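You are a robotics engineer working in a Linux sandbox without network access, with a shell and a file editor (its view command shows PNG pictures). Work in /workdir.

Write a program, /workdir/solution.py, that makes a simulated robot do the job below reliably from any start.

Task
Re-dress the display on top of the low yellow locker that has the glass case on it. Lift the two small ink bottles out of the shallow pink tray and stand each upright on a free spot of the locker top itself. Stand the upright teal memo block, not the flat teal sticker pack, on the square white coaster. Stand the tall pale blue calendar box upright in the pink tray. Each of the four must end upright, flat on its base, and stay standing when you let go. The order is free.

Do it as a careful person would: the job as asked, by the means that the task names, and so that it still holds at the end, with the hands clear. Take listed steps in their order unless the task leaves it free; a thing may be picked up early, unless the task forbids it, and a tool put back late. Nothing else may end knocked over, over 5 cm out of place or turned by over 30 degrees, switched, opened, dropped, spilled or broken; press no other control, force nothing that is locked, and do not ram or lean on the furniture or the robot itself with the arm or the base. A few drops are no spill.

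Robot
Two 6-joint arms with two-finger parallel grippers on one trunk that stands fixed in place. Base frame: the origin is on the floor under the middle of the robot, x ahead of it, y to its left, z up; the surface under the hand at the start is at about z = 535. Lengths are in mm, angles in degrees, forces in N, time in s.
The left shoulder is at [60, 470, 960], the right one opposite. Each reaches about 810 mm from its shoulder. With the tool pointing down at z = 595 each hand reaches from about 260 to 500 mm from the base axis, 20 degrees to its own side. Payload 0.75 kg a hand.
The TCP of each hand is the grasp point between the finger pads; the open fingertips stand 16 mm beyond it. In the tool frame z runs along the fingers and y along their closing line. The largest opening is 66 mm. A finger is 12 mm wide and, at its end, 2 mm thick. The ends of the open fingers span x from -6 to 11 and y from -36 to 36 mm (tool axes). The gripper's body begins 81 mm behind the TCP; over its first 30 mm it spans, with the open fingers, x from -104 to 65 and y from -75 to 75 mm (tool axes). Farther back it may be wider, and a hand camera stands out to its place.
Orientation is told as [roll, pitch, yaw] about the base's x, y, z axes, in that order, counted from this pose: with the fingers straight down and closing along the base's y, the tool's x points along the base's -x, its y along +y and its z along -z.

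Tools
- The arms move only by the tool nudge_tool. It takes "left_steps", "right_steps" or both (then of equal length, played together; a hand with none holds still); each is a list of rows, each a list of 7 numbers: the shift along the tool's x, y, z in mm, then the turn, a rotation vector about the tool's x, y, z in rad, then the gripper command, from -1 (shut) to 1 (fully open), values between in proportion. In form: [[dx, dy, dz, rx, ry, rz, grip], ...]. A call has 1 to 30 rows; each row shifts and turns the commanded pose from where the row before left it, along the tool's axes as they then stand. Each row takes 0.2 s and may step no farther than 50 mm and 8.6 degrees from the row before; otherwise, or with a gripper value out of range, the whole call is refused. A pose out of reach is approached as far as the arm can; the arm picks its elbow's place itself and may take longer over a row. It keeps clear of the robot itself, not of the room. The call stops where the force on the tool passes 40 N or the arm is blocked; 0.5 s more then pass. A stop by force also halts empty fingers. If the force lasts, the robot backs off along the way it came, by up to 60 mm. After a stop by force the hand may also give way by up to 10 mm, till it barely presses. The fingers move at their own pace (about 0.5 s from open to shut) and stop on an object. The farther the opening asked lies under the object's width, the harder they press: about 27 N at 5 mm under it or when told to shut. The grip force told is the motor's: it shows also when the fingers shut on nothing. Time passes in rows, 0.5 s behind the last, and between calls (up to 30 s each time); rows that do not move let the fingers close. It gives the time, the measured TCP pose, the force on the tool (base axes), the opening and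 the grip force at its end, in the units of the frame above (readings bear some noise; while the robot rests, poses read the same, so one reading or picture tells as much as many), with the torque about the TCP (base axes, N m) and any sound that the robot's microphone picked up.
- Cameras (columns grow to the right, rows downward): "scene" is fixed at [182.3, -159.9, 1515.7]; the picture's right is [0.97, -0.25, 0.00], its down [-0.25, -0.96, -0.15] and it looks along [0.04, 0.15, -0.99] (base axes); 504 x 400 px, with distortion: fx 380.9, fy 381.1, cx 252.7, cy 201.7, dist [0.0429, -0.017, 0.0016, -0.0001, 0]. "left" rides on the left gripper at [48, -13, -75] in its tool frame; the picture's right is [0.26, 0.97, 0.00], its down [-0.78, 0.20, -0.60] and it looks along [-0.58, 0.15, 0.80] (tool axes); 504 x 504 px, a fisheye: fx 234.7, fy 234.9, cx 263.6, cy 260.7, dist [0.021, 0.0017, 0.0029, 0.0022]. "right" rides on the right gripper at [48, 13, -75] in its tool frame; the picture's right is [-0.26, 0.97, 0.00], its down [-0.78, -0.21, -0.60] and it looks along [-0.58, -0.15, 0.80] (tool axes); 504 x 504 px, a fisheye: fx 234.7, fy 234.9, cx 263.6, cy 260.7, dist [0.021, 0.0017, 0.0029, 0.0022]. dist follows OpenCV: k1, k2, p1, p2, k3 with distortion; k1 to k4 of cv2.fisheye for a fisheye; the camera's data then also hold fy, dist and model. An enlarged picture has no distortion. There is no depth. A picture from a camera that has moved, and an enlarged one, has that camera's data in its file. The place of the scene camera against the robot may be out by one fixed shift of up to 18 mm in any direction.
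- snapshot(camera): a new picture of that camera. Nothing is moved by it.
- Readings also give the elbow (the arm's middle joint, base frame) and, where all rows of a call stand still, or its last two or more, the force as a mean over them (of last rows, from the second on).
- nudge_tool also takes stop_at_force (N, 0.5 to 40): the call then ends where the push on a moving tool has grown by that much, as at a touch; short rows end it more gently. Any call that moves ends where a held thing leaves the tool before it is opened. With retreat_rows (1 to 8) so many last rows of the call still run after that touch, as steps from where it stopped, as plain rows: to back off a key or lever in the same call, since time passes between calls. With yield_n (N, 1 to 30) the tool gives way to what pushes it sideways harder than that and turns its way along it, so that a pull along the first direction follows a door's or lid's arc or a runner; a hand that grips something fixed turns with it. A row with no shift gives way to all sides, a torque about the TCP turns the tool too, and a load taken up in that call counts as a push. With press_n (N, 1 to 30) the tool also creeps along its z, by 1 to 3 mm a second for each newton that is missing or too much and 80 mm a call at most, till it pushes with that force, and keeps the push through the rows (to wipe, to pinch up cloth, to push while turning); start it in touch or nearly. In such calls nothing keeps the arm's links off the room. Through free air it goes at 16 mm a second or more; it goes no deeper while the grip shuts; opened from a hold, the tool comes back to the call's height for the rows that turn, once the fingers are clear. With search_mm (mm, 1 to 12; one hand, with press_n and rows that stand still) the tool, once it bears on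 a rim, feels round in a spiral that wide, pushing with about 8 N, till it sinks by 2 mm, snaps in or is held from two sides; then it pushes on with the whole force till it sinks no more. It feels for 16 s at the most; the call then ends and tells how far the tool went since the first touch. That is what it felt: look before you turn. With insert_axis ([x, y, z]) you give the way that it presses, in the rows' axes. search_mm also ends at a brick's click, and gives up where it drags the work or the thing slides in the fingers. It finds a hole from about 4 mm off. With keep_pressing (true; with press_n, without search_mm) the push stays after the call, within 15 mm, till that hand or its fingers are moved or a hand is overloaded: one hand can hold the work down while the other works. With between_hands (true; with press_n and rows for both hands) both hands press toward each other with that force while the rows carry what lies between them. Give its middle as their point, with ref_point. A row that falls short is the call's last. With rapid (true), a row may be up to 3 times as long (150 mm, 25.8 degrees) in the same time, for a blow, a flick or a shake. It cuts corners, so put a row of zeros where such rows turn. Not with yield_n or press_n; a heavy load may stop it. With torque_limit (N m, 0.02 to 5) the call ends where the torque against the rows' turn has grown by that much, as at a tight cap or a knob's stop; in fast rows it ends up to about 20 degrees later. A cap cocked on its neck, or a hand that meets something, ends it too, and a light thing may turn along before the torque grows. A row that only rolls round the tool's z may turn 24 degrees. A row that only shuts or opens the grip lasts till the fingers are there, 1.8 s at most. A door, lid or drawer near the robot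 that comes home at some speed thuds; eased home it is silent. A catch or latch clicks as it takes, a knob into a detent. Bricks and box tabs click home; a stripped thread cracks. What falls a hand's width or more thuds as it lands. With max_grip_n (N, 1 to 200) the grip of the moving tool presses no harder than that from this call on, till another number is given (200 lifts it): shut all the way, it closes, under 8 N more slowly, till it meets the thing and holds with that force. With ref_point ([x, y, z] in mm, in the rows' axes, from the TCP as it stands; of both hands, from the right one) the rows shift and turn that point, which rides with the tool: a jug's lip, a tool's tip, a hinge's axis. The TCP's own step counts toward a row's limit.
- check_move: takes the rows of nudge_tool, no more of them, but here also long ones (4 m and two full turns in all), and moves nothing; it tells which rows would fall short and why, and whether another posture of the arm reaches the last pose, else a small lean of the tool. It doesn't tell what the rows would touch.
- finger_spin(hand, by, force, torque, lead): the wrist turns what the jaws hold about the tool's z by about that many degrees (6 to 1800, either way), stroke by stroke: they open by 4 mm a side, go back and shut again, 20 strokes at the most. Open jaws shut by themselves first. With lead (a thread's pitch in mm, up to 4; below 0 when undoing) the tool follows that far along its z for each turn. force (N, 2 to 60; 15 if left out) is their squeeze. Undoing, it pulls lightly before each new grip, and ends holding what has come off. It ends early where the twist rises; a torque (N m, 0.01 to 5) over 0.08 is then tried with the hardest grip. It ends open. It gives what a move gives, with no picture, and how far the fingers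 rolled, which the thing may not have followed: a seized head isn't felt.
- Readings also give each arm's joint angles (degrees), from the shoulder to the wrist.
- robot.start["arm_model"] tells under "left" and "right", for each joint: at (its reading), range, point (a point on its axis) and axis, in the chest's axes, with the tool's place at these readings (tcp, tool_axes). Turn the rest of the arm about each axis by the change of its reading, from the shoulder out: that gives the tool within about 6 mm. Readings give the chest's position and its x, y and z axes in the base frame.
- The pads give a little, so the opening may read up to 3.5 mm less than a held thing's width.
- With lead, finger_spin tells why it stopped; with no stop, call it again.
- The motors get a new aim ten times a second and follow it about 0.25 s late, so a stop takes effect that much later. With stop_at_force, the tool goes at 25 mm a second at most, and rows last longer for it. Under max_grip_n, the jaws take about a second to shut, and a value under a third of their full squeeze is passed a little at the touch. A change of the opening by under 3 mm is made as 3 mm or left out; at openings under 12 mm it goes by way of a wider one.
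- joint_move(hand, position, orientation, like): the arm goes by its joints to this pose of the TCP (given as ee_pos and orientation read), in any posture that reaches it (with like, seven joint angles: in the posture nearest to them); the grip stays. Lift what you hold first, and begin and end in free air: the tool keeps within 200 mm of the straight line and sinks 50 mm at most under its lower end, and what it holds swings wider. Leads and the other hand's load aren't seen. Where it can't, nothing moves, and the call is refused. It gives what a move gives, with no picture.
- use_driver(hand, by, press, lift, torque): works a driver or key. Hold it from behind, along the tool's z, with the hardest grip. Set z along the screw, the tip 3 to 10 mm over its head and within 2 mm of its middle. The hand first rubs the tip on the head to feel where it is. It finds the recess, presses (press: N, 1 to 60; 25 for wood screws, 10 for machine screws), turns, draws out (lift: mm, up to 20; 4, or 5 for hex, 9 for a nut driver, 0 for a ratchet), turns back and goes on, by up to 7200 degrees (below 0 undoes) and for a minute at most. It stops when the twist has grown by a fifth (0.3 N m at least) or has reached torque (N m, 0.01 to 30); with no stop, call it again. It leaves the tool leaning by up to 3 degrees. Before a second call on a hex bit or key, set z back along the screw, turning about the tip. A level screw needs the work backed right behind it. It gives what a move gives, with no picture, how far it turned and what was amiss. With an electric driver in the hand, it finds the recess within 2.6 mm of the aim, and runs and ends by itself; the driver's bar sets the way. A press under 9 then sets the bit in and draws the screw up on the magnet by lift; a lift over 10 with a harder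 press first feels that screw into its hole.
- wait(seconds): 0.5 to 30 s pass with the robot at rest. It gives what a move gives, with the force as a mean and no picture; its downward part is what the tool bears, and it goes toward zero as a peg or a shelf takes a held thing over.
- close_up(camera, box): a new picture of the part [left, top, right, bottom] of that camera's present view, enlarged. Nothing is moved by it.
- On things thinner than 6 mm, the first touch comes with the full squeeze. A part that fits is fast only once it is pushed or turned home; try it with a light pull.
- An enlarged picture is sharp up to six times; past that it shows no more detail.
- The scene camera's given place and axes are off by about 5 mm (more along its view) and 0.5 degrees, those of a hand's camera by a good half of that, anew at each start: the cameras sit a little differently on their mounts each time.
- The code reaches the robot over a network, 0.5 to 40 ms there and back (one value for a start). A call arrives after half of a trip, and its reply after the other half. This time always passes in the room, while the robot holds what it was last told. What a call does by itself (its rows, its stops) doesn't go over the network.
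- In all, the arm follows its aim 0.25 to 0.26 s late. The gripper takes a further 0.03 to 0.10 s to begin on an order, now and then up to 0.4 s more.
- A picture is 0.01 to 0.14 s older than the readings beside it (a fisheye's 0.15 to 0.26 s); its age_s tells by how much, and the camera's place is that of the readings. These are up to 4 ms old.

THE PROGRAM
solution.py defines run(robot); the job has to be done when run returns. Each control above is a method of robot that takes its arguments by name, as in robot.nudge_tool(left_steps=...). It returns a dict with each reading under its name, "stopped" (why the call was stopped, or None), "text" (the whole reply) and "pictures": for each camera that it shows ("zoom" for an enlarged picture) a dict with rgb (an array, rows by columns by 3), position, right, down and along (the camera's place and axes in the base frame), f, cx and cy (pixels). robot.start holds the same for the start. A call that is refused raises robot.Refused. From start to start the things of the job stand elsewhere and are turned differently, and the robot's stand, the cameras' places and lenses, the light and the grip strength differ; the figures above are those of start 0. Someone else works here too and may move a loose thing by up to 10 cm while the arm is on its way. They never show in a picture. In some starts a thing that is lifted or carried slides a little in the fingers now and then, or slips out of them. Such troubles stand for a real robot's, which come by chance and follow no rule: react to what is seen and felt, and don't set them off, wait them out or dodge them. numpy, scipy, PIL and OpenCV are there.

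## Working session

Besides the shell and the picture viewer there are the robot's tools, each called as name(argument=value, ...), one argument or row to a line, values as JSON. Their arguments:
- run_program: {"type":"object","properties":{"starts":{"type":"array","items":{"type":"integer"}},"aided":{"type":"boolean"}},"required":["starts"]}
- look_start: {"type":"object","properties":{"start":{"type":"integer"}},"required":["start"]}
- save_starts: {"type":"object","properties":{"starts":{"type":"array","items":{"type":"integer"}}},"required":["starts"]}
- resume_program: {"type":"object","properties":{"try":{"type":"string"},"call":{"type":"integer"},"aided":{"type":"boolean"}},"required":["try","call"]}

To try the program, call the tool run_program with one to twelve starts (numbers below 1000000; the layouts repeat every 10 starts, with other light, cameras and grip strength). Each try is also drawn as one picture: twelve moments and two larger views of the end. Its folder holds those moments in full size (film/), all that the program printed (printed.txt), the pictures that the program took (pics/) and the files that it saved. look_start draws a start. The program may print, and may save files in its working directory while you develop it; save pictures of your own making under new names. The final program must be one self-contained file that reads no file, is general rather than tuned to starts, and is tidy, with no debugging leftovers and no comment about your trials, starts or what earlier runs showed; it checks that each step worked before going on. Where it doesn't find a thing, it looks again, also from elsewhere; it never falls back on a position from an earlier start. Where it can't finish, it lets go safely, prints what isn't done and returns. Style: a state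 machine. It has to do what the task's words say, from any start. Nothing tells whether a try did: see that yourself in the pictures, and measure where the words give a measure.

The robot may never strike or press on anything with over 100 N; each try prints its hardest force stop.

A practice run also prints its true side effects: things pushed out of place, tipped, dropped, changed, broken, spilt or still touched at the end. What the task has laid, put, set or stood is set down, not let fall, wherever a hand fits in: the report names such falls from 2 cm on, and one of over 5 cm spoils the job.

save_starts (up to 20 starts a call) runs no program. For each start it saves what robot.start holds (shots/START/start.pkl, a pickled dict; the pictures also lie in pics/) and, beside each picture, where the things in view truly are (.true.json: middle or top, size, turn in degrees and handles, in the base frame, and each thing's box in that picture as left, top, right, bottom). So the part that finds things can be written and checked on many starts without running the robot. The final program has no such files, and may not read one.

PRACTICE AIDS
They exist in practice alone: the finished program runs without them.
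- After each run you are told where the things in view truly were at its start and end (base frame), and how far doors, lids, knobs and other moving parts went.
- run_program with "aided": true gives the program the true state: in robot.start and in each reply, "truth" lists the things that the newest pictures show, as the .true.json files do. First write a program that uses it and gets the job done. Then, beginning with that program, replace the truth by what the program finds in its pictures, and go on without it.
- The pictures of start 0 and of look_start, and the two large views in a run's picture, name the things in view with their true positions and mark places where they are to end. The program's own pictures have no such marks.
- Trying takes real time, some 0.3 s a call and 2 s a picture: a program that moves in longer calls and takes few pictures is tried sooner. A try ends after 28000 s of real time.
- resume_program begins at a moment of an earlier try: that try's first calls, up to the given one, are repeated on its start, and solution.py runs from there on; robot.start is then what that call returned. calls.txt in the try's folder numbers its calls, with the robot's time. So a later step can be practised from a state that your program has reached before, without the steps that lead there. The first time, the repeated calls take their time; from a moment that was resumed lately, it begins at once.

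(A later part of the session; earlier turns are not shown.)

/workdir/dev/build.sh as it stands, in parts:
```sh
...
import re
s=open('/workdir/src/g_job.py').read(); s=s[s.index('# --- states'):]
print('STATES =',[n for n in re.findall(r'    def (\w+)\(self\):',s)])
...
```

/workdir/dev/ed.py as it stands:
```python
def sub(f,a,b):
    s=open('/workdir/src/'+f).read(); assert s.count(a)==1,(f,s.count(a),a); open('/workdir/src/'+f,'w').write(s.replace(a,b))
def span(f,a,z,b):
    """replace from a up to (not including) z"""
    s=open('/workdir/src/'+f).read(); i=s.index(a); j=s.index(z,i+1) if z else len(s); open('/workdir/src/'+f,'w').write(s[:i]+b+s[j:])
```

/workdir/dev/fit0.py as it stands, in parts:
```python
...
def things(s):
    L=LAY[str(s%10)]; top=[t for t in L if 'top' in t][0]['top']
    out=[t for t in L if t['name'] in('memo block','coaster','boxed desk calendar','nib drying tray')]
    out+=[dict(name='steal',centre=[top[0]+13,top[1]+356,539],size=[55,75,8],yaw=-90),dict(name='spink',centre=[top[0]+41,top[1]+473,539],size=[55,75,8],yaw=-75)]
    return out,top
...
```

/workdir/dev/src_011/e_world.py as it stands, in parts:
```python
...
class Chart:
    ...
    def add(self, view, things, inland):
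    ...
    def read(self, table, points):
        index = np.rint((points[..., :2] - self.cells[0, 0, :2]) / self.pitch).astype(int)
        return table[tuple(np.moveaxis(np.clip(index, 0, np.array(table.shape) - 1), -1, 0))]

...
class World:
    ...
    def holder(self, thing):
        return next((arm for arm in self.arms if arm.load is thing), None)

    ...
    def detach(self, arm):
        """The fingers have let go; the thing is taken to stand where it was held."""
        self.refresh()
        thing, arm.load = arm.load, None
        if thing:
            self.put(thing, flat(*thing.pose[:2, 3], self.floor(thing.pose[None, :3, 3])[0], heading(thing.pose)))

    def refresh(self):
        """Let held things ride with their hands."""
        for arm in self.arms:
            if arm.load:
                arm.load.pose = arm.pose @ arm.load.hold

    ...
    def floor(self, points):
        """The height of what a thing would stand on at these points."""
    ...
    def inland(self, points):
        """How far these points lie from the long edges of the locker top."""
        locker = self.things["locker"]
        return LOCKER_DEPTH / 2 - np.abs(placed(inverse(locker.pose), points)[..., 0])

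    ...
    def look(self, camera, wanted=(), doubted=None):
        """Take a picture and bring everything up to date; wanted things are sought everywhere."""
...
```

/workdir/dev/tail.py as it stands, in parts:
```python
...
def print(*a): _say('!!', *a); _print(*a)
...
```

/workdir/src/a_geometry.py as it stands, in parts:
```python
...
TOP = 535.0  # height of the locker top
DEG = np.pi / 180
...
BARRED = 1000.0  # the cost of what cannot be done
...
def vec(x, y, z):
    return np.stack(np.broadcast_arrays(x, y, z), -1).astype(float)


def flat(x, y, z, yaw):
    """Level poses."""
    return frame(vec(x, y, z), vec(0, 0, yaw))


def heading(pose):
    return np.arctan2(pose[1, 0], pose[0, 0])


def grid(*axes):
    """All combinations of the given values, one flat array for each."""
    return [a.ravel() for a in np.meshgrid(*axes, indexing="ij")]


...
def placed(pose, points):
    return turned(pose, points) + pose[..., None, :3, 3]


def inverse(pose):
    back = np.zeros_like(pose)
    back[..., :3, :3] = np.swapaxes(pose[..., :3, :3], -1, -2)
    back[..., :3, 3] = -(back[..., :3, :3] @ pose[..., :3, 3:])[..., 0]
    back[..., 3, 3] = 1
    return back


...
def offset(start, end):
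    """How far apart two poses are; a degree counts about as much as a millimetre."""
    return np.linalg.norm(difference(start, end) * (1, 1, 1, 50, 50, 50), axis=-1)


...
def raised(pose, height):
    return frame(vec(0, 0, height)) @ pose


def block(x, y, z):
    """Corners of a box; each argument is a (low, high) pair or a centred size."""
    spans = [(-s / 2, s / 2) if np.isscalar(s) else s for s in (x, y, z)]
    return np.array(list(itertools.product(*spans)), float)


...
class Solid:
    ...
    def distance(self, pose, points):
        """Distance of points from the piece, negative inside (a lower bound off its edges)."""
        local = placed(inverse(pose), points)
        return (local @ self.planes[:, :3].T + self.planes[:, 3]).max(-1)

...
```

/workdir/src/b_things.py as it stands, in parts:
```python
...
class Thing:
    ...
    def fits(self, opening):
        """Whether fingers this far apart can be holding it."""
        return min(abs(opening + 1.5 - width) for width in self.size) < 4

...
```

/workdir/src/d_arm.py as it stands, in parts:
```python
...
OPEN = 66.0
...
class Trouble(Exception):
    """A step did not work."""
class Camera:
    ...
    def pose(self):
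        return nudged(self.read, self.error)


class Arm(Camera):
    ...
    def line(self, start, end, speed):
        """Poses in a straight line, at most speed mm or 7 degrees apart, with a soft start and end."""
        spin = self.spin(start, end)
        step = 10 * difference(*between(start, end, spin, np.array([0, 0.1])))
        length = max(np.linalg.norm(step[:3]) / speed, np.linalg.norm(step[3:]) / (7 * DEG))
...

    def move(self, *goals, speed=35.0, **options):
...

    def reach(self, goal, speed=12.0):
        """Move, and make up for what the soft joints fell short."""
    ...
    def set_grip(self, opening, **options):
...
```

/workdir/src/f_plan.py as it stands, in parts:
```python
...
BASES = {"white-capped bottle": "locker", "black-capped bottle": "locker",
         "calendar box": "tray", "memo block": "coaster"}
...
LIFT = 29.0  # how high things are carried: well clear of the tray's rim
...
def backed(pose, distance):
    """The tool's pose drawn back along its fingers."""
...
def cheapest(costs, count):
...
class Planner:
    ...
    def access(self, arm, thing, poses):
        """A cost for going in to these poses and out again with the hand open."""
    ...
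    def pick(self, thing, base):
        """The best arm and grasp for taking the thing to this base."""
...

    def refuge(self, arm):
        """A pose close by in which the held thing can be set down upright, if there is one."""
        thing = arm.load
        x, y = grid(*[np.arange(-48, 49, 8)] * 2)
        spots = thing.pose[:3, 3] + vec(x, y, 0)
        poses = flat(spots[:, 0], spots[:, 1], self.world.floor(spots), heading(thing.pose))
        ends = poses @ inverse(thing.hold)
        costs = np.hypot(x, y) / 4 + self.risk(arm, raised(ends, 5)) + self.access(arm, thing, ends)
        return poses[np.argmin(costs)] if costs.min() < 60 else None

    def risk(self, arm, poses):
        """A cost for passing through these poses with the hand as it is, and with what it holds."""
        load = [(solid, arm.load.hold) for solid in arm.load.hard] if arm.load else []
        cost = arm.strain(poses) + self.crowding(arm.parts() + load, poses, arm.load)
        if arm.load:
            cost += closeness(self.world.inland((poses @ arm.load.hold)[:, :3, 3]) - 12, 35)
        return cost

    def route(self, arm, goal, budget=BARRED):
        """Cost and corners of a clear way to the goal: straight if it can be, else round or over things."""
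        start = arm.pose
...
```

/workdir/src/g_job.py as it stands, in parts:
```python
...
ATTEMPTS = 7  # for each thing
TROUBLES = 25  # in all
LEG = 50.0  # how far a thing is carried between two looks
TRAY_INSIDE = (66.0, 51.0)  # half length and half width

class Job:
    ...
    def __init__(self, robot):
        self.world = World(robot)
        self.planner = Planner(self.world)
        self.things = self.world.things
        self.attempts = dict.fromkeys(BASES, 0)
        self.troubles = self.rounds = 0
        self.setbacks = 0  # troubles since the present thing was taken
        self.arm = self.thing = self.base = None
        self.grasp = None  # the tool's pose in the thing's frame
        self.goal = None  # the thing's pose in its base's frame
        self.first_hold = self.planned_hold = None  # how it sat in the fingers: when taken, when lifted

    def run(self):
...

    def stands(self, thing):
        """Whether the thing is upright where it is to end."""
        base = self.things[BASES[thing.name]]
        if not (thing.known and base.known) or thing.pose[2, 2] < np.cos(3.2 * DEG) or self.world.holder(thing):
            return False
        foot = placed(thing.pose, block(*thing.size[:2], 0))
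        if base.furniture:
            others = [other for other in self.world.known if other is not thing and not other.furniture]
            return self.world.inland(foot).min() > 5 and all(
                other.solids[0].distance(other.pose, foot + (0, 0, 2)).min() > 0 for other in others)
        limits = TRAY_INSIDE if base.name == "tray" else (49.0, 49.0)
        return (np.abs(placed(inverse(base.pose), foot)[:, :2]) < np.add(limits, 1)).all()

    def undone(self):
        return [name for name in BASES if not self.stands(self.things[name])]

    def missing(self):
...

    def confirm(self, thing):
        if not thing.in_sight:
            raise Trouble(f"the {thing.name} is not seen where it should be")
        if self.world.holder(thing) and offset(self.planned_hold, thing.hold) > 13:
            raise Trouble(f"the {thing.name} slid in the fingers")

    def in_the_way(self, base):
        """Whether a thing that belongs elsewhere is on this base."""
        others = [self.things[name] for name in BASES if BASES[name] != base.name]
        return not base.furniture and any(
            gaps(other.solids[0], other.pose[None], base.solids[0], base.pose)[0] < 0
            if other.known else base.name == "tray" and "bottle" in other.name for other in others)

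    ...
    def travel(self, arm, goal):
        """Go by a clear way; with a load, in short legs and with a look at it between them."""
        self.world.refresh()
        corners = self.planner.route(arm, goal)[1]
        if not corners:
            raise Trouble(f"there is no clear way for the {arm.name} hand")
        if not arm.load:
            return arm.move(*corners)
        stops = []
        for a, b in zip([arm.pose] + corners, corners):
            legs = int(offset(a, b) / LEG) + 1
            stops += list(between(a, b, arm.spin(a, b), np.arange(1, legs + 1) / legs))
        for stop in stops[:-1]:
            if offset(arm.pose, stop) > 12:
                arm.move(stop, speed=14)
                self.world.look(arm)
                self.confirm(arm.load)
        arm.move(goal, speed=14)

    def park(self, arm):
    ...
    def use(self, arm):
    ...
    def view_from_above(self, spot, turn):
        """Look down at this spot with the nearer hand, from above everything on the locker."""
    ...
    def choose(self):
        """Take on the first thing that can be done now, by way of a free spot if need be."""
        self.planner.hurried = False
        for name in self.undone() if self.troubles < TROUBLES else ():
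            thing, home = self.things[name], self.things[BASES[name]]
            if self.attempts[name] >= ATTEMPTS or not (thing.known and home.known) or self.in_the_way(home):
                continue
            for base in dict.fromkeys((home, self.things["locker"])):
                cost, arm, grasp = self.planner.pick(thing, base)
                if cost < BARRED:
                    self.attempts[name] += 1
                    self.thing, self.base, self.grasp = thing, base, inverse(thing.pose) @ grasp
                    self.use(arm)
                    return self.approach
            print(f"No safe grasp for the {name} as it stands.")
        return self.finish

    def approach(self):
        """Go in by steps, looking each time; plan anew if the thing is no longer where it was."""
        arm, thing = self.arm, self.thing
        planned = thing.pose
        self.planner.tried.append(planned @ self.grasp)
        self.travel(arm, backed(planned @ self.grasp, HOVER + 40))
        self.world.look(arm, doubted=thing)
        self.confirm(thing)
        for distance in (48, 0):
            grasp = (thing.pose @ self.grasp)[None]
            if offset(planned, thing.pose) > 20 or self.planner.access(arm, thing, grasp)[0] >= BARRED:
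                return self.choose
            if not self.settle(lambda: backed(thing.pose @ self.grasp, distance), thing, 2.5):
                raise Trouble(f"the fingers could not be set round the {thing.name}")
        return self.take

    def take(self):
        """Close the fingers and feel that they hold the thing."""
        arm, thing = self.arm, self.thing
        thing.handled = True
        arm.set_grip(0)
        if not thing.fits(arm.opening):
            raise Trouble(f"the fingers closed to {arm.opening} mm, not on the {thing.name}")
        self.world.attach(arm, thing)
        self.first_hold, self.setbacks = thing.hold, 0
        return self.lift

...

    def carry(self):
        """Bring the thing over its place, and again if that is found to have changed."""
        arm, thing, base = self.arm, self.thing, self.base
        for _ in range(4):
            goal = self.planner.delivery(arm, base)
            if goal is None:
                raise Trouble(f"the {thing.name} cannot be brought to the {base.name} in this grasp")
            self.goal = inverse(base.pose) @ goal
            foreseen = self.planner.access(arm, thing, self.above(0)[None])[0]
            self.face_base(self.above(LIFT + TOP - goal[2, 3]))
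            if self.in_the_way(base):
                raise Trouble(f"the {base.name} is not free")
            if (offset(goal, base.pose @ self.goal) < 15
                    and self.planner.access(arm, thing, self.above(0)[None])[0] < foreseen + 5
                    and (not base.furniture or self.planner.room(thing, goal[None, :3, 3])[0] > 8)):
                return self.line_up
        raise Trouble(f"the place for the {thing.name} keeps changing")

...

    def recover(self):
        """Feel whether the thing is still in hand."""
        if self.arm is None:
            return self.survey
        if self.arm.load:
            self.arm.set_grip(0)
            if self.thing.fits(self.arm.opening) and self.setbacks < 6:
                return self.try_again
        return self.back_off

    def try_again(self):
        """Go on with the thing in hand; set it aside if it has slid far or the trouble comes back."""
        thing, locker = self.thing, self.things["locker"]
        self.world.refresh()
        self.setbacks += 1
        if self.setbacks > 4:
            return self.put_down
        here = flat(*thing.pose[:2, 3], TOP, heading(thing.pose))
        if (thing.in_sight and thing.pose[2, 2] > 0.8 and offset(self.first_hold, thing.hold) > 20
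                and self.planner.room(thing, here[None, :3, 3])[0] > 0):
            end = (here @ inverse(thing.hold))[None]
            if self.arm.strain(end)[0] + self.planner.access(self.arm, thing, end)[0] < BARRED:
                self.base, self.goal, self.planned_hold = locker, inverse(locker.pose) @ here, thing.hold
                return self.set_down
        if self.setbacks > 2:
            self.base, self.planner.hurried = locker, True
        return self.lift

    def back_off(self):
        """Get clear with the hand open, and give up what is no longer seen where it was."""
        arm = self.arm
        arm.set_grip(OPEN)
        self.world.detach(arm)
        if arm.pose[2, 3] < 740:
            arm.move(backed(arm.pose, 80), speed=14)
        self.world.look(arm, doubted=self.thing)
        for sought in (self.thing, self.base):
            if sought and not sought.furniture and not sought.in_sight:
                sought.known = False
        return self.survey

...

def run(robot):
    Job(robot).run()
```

```bash
cd /workdir && cat > /tmp/e1.py <<'EOF'
exec(open('/workdir/dev/ed.py').read())
G='g_job.py'
sub(G,"""        self.first_hold = self.planned_hold = None  # how it sat in the fingers: when taken, when lifted
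""","""        self.first_hold = None  # how it sat in the fingers when it was taken
        self.trusted_hold = self.trusted_width = None  # how it sat when the present move was planned
""")
span(G,"    def stands(self, thing):","    def undone(self):",'''    def stands(self, thing):
        """Whether the thing has been stood upright where it is to end."""
        base = self.things[BASES[thing.name]]
        if not (thing.known and base.known) or thing.dropped or self.world.holder(thing):
            return False
        if thing.pose[2, 2] < np.cos(3.2 * DEG):
            return False
        foot = placed(thing.pose, block(*thing.size[:2], 0))
        if base.furniture:
            others = [other for other in self.world.known if other is not thing and not other.furniture]
            return self.world.inland(foot).min() > 10 and all(
                other.solids[0].distance(other.pose, foot + (0, 0, 2)).min() > 4 for other in others)
        limits = TRAY_INSIDE if base.name == "tray" else (49.0, 49.0)
        return (np.abs(placed(inverse(base.pose), foot)[:, :2]) < np.add(limits, 1)).all()

''')
span(G,"    def confirm(self, thing):","    def in_the_way(",'''    def agenda(self):
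        """The things that can be taken on now: the bottles first, from right to left."""
        ready = [self.things[name] for name in self.undone()
                 if self.things[name].known and self.things[BASES[name]].known
                 and self.attempts[name] < ATTEMPTS and not self.in_the_way(self.things[BASES[name]])]
        return sorted(ready, key=lambda thing: thing.pose[1, 3] if thing.small else np.inf)

    def trust_hold(self):
        self.world.refresh()
        self.trusted_hold, self.trusted_width = self.thing.hold, self.arm.opening

    def confirm(self, thing):
        """Check the last picture, and the fingers if they hold the thing."""
        if not self.world.holder(thing):
            if not thing.in_sight:
                raise Trouble(f"the {thing.name} is not seen where it should be")
        elif (thing.evidence < 0 or offset(self.trusted_hold, thing.hold) > SLIDE
              or abs(self.arm.opening - self.trusted_width) > 3.5):
            raise Trouble(f"the {thing.name} does not sit in the fingers as it did")

''')
sub(G,"TRAY_INSIDE =","SLIDE = 13.0  # a thing that has moved this far in the fingers is taken anew\nTRAY_INSIDE =")
span(G,"        for name in self.undone() if self.troubles < TROUBLES else ():","    def approach(self):",'''        for thing in self.agenda() if self.troubles < TROUBLES else ():
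            for base in dict.fromkeys((self.things[BASES[thing.name]], self.things["locker"])):
                cost, arm, grasp = self.planner.pick(thing, base)
                if cost < BARRED:
                    self.attempts[thing.name] += 1
                    self.thing, self.base, self.grasp = thing, base, inverse(thing.pose) @ grasp
                    self.use(arm)
                    return self.approach
            print(f"No safe grasp for the {thing.name} as it is seen to stand.")
        return self.finish

''')
sub(G,"""        self.first_hold, self.setbacks = thing.hold, 0
""","""        self.first_hold, self.setbacks, thing.dropped = thing.hold, 0, False
""")
span(G,"        self.world.refresh()\n        self.planned_hold = thing.hold\n        arm.reach","    def carry(self):",'''        self.trust_hold()
        arm.reach(raised(arm.pose, max(0, TOP + LIFT - thing.bottom)))
        self.world.look(arm)
        self.confirm(thing)
        self.trust_hold()
        return self.carry

''')
span(G,"    def recover(self):","def run(robot):",'''    def recover(self):
        """Feel whether the thing is still in hand."""
        if self.arm is None:
            return self.survey
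        if self.arm.load:
            self.arm.set_grip(0)
            if self.arm.opening > EMPTY and self.setbacks < 7:
                return self.try_again
            self.thing.dropped = True
        return self.back_off

    def try_again(self):
        """Go on with the thing in hand, unless it has slid far or the trouble comes back."""
        arm, thing = self.arm, self.thing
        self.setbacks += 1
        self.world.look(arm)
        if self.setbacks > 5 or (thing.evidence < 0 and not thing.fits(arm.opening)):
            return self.put_down
        if self.setbacks > 3 or offset(self.first_hold, thing.hold) > SLIDE or not thing.fits(arm.opening):
            return self.set_aside
        if self.setbacks > 2:
            self.base, self.planner.hurried = self.things["locker"], True
        return self.lift

    def set_aside(self):
        """Bring the thing low over the nearest level place, to be stood there and taken anew."""
        arm, locker = self.arm, self.things["locker"]
        self.trust_hold()
        goal, way = self.planner.refuge(arm)
        if goal is None:
            self.base, self.planner.hurried = locker, True
            return self.lift if self.setbacks < 5 else self.put_down
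        self.base, self.goal = locker, inverse(locker.pose) @ goal
        arm.move(*way, speed=7)
        return self.set_down

    def back_off(self):
        """Get clear with the hand open, and give up what is no longer seen where it was."""
        arm = self.arm
        if arm.opening > EMPTY:
            arm.set_grip(OPEN)
        self.world.detach(arm)
        if arm.pose[2, 3] < 740:
            arm.move(backed(arm.pose, 80), speed=14)
        arm.set_grip(OPEN)
        self.world.look(arm, doubted=self.thing)
        for sought in (self.thing, self.base):
            if sought and not sought.furniture and not sought.in_sight:
                sought.known = False
        return self.survey

    def finish(self):
        """With the hands clear, see once more that everything stands; go on if it does not."""
        for arm in self.world.arms:
            self.park(arm)
        self.world.look(self.world.scene, self.things.values())
        self.rounds += 1
        for name in {*BASES, *BASES.values()} - {"locker"}:
            self.things[name].known &= self.things[name].evidence > -0.15
        if not self.undone() or self.rounds > 3 or self.troubles >= TROUBLES:
            return None
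        return self.inspect

    def inspect(self):
        """Look at what is not done from near by, and from another side each time."""
        for thing in self.agenda():
            self.view_from_above(thing.middle, (-35, 0, 35)[self.rounds % 3])
            thing.known = thing.in_sight
        return self.survey


''')
sub(G,"SLIDE = 13.0","EMPTY = 5.0  # fingers this close together hold nothing\nSLIDE = 13.0")
span('f_plan.py',"    def refuge(self, arm):","    def risk(",'''    def refuge(self, arm):
        """A level place close by for the held thing and the corners of a low way there, if there is one."""
        thing, world = arm.load, self.world
        x, y, spin = grid(*[np.arange(-56, 57, 7)] * 2, np.array([0, -20, 20]) * DEG)
        spots = thing.pose[:3, 3] + vec(x, y, 0)
        goals = flat(spots[:, 0], spots[:, 1], world.floor(spots), heading(thing.pose) + spin)
        feet = world.floor(placed(goals, block(0.7 * thing.size[0], thing.size[1] + 6, 0)))
        ends = goals @ inverse(thing.hold)
        costs = np.hypot(x, y) / 4 + 10 * np.abs(spin) + BARRED * (np.ptp(feet, axis=1) > 1)
        costs += self.risk(arm, raised(ends, 5)) + self.access(arm, thing, ends)
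        best, least = (None, None), BARRED / 10
        for k, height in itertools.product(cheapest(costs, 12), (10, 21) if thing.pose[2, 2] > 0.7 else ()):
            way = [raised(arm.pose, max(0, TOP + height - thing.bottom)),
                   raised(ends[k], TOP + height - goals[k, 2, 3])]
            cost = costs[k] + height / 2 + self.risk(arm, arm.line(*way, 15)).max()
            if cost < least:
                best, least = (goals[k], way), cost
        return best

''')
EOF
python3 /tmp/e1.py && grep -n planned_hold src/*.py; dev/build.sh; cat dev/t_plan.py | head -60
```

```text
1635 solution.py
exec(open('/workdir/dev/env.py').read())
def world(s):
    st=load(s); w=World(Fake(st)); L=LAY[str(s%10)]; top=[t for t in L if 'top' in t][0]['top']; nb=0
    for x in L:
        n=NAMES.get(x['name'])
        if n=='bottle': n=('white','black')[nb]+'-capped bottle'; nb+=1
        if n: w.put(w.things[n],flat(*x['centre'][:2],x['foot_top_z'][0],x['yaw']*DEG))
    for n,c in (('teal sticker pack',(13,356)),('pink sticker pack',(41,473)),('tall glass',(90,225)),('low glass',(120,116)),('locker',(40,-7))):
        w.put(w.things[n],flat(top[0]+c[0],top[1]+c[1],TOP,0))
    C=Chart.cells; free=(C[...,1]>top[1]-240)|(np.abs(C[...,0]-top[0]-40)>105)
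    w.chart.to_clutter=4*cv2.distanceTransform(free.astype(np.uint8),cv2.DIST_L2,3); w.chart.to_doubt=w.chart.to_clutter; w.chart.to_unknown=w.chart.to_clutter*0+999
    for a in w.arms: a.read=frame((300,450*a.side,850))@TOOL_DOWN
    return w
if __name__=='__main__':
  for s in range(10):
    w=world(s); P=Planner(w); out=[]
    for n in BASES:
        t,b=w.things[n],w.things[BASES[n]]; t0=time.time(); cost,arm,g=P.pick(t,b)
        if cost>=BARRED: out.append(n[:3]+' NONE'); continue
        r1=P.route(arm,backed(g,HOVER+40)); arm.read=g; arm.opening=40; w.attach(arm,t); arm.read=raised(g,LIFT); w.refresh()
        goal=P.pair(arm,t,b,arm.pose[None],np.zeros(1))[2]; end=goal@inverse(t.hold)
        r2=P.route(arm,raised(end,LIFT)); arm.read=end; w.detach(arm); arm.read=backed(end,100); arm.opening=66
        h=inverse(t.pose)@end
        out.append('%s %s c%.0f lean%.0f skew%.0f r%d,%d z%d %.0fs'%(n[:3],arm.name[0],cost,np.degrees(np.arccos(-g[2,2])),np.degrees(np.arcsin(g[2,1])),len(r1),len(r2),max(c[2,3] for c in r2)-end[2,3],time.time()-t0)+(' %s'%goal[:2,3] if b.furniture else ''))
    print(s,' | '.join(out))
```

```bash
cd /workdir && cat dev/show.py && sed -n 1,200p runs/011_start10/log.txt | grep -n "" | sed -n 40,85p | cut -c1-200
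```

```text
"""show.py run call[:colour][@x,y,size] ...  overlays of logged beliefs"""
exec(open('/workdir/dev/env.py').read())
run=glob.glob(f'/workdir/runs/{sys.argv[1]}*')[0]; D=pickle.load(open(run+'/log.pkl','rb')); T={t.name:t for t in make_things()}; ims=[]
SZ=int(os.environ.get('SZ',500))
for a in sys.argv[2:]:
    if a=='chart':
        seen,bare=D['chart']; im=np.zeros(seen.shape+(3,),np.uint8); im[seen>0]=(0,160,160); im[bare<.5*seen]=(0,0,255)
        ims.append(cv2.resize(im[::-1,::-1],None,fx=SZ/350,fy=SZ/350,interpolation=cv2.INTER_NEAREST)); continue
    a,_,crop=a.partition('@'); n,_,col=a.partition(':'); name,k,r=D['log'][int(n)-1]
    v=View(r['pictures'][k['camera']]); v.pose=r['belief']['view']
    x0,y0,sz=map(int,crop.split(',')) if crop else (0,0,504); f=SZ/sz
    src=np.uint8(255*v.colours[col][...,None].repeat(3,2)) if col else np.uint8(255*(v.rgb[:,:,::-1]/255)**.75)
    im=cv2.resize(src[y0:y0+sz,x0:x0+sz],None,fx=f,fy=f,interpolation=cv2.INTER_CUBIC)
    for nm,(pose,sg) in r['belief']['things'].items():
        for s in T[nm].shown:
            P,o,rim=s.outline(pose,v.eye); u,w=v.project(P[rim])
            for p,q in zip(u,w):
                if abs(p)<1e4 and abs(q)<1e4: cv2.circle(im,(int((p-x0+.5)*f),int((q-y0+.5)*f)),1,(0,0,255) if sg>=.5 else (255,0,255),-1)
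    cv2.putText(im,a,(5,18),0,.55,(0,255,0),1); ims.append(im)
sheet(ims,int(os.environ.get('COLS',3)))
40:  put white-capped bottle [ 351. -111.  539.] yaw 8 up 1.00 
41:  put pink sticker pack [406.7 297.2 534.7] yaw 105 up 1.00 
42:  put pink sticker pack [405. 305. 535.] yaw 104 up 1.00 
43:  put pink sticker pack [405. 315. 535.] yaw 24 up 1.00 
44:  put pink sticker pack [400. 300. 535.] yaw 128 up 1.00 
45:#17 look r 2.8s [-7.9 15.2 -0.1  1.4 -0.6 -6.4] loc 40/12 tra 94/82 coa 44/65 mem 81/67 whi 78/75 bla 100/45 tea 53/100 pin 34/100 low 100/13
46:#18  move r 8 [ 350.  -112.9  574.9] err [ 1.8  0.4  1.7  0.3 -0.2 -0.2] F [-10.4 -10.4  11.4] w 66.0
47:#19  move r 2 [ 350.  -112.9  574.9] err [ 0.8  0.6 -0.1  0.3 -0.3 -0. ] F [ -9.8 -10.3  10.3] w 66.0
48:  put coaster [262.9  77.4 535.4] yaw 19 up 1.00 
49:  put white-capped bottle [ 350.1 -112.8  538.8] yaw 13 up 1.00 
50:  put white-capped bottle [ 351. -111.  539.] yaw 8 up 1.00 
51:  put pink sticker pack [406.6 297.2 534.7] yaw 105 up 1.00 
52:  put pink sticker pack [405. 310. 535.] yaw 104 up 1.00 
53:  put pink sticker pack [400. 315. 535.] yaw 16 up 1.00 
54:  put pink sticker pack [400. 305. 535.] yaw 120 up 1.00 
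55:#20 look r 3.2s [-7.9 15.1  0.1  1.3 -0.5 -6.5] tra 94/36 coa 40/65 mem 95/55 whi 76/77 bla 75/45 tea 53/100 pin 23/100
56:== take
57:  put white-capped bottle [ 351.7 -112.5  538.8] yaw 13 up 1.00 
58:== lift
59:#22  move r 5 [ 351.4 -111.7  602.9] err [-1.9 -1.6 -3.6 -0.3  0.2  0. ] F [ 10.4  10.2 -15.6] w 41.3
60:#23  move r 2 [ 351.4 -111.7  602.9] err [-2.4 -2.2 -1.4 -0.6  0.6  0.1] F [  2.6   0.7 -12.2] w 41.3
61:#24  move r 2 [ 351.4 -111.7  602.9] err [ 0.8  0.8  1.6  0.1 -0.2  0.1] F [  9.3  10.8 -14.3] w 41.3
62:#25  move r 2 [ 351.4 -111.7  602.9] err [ 1.5  1.   1.6  0.4 -0.1 -0.4] F [-1.8 -1.3  3.7] w 41.3
63:  put pink sticker pack [406.7 297.3 534.7] yaw 105 up 1.00 
64:  put pink sticker pack [405. 310. 535.] yaw 104 up 1.00 
65:  put pink sticker pack [410. 320. 535.] yaw 16 up 1.00 
66:  put pink sticker pack [410. 305. 535.] yaw 80 up 1.00 
67:#26 look r 1.4s [-7.9 14.8  0.1  1.5 -0.5 -6.4] tra 100/43 coa 68/42 whi 80/56 bla 94/40 tea 53/100 pin 37/92 low 100/16 hold [   5.6    0.    36.1  123.8 -124.5   -6.4]
68:== carry
69:  route 0.9s [ 415. -124.  605.] [ 455. -266.  605.] [ 455. -266.  604.]
70:#27  move r 5 [ 383.5 -116.9  604.9] err [ 1.  -0.6  0.9 -0.  -0.3  0.4] F [-14.2 -12.2   9.5] w 41.3
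71:  put pink sticker pack [406.7 297.3 534.7] yaw 105 up 1.00 
72:  put pink sticker pack [405. 305. 535.] yaw 104 up 1.00 
73:  put pink sticker pack [400. 315. 535.] yaw 32 up 1.00 
74:  put pink sticker pack [400. 300. 535.] yaw 120 up 1.00 
75:#28 look r 1.5s [-7.6 14.9  0.3  1.5 -0.4 -6.4] tra 100/47 mem 95/57 whi 91/54 bla 100/23 tea 53/100 pin 34/100 tal 100/13 hold [   5.9    0.    36.   123.9 -124.7   -6.3]
76:#29  move r 5 [ 415.2 -124.1  604.9] err [ 0.4 -2.1 -0.9 -0.   0.1 -0. ] F [-13.9 -11.4   9.6] w 41.3
77:#30 look r 0.3s [-7.4 14.8 -0.1  1.4 -0.6 -6.4] tra 100/45 mem 83/60 whi 88/56 bla 77/61 tea 47/65 pin 45/84 tal 73/63 hold [   5.6    0.    36.   124.1 -124.8   -6.2]
78:#31  move r 7 [ 428.3 -171.5  604.9] err [-0.4  0.1 -2.8  0.2  0.1 -0.1] F [ 14.5  11.1 -15.5] w 41.3
79:  put pink sticker pack [400. 315. 535.] yaw 32 up 1.00 
80:  put pink sticker pack [395. 310. 535.] yaw 56 up 1.00 
81:  put pink sticker pack [400. 300. 535.] yaw 136 up 1.00 
82:#32 look r 1.5s [-6.6 13.3 -0.1  1.1 -0.7 -6.5] tra 95/47 mem 91/57 whi 91/54 bla 90/45 tea 75/30 pin 12/30 tal 77/61 low 100/22 hold [   5.5    0.    36.   124.1 -124.9   -5.9]
83:!! carry: the right arm stopped: stopped in row 8 (right hand): the held thing left the tool; the commanded pose is now the measured one
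84:== recover
85:== back_off
```

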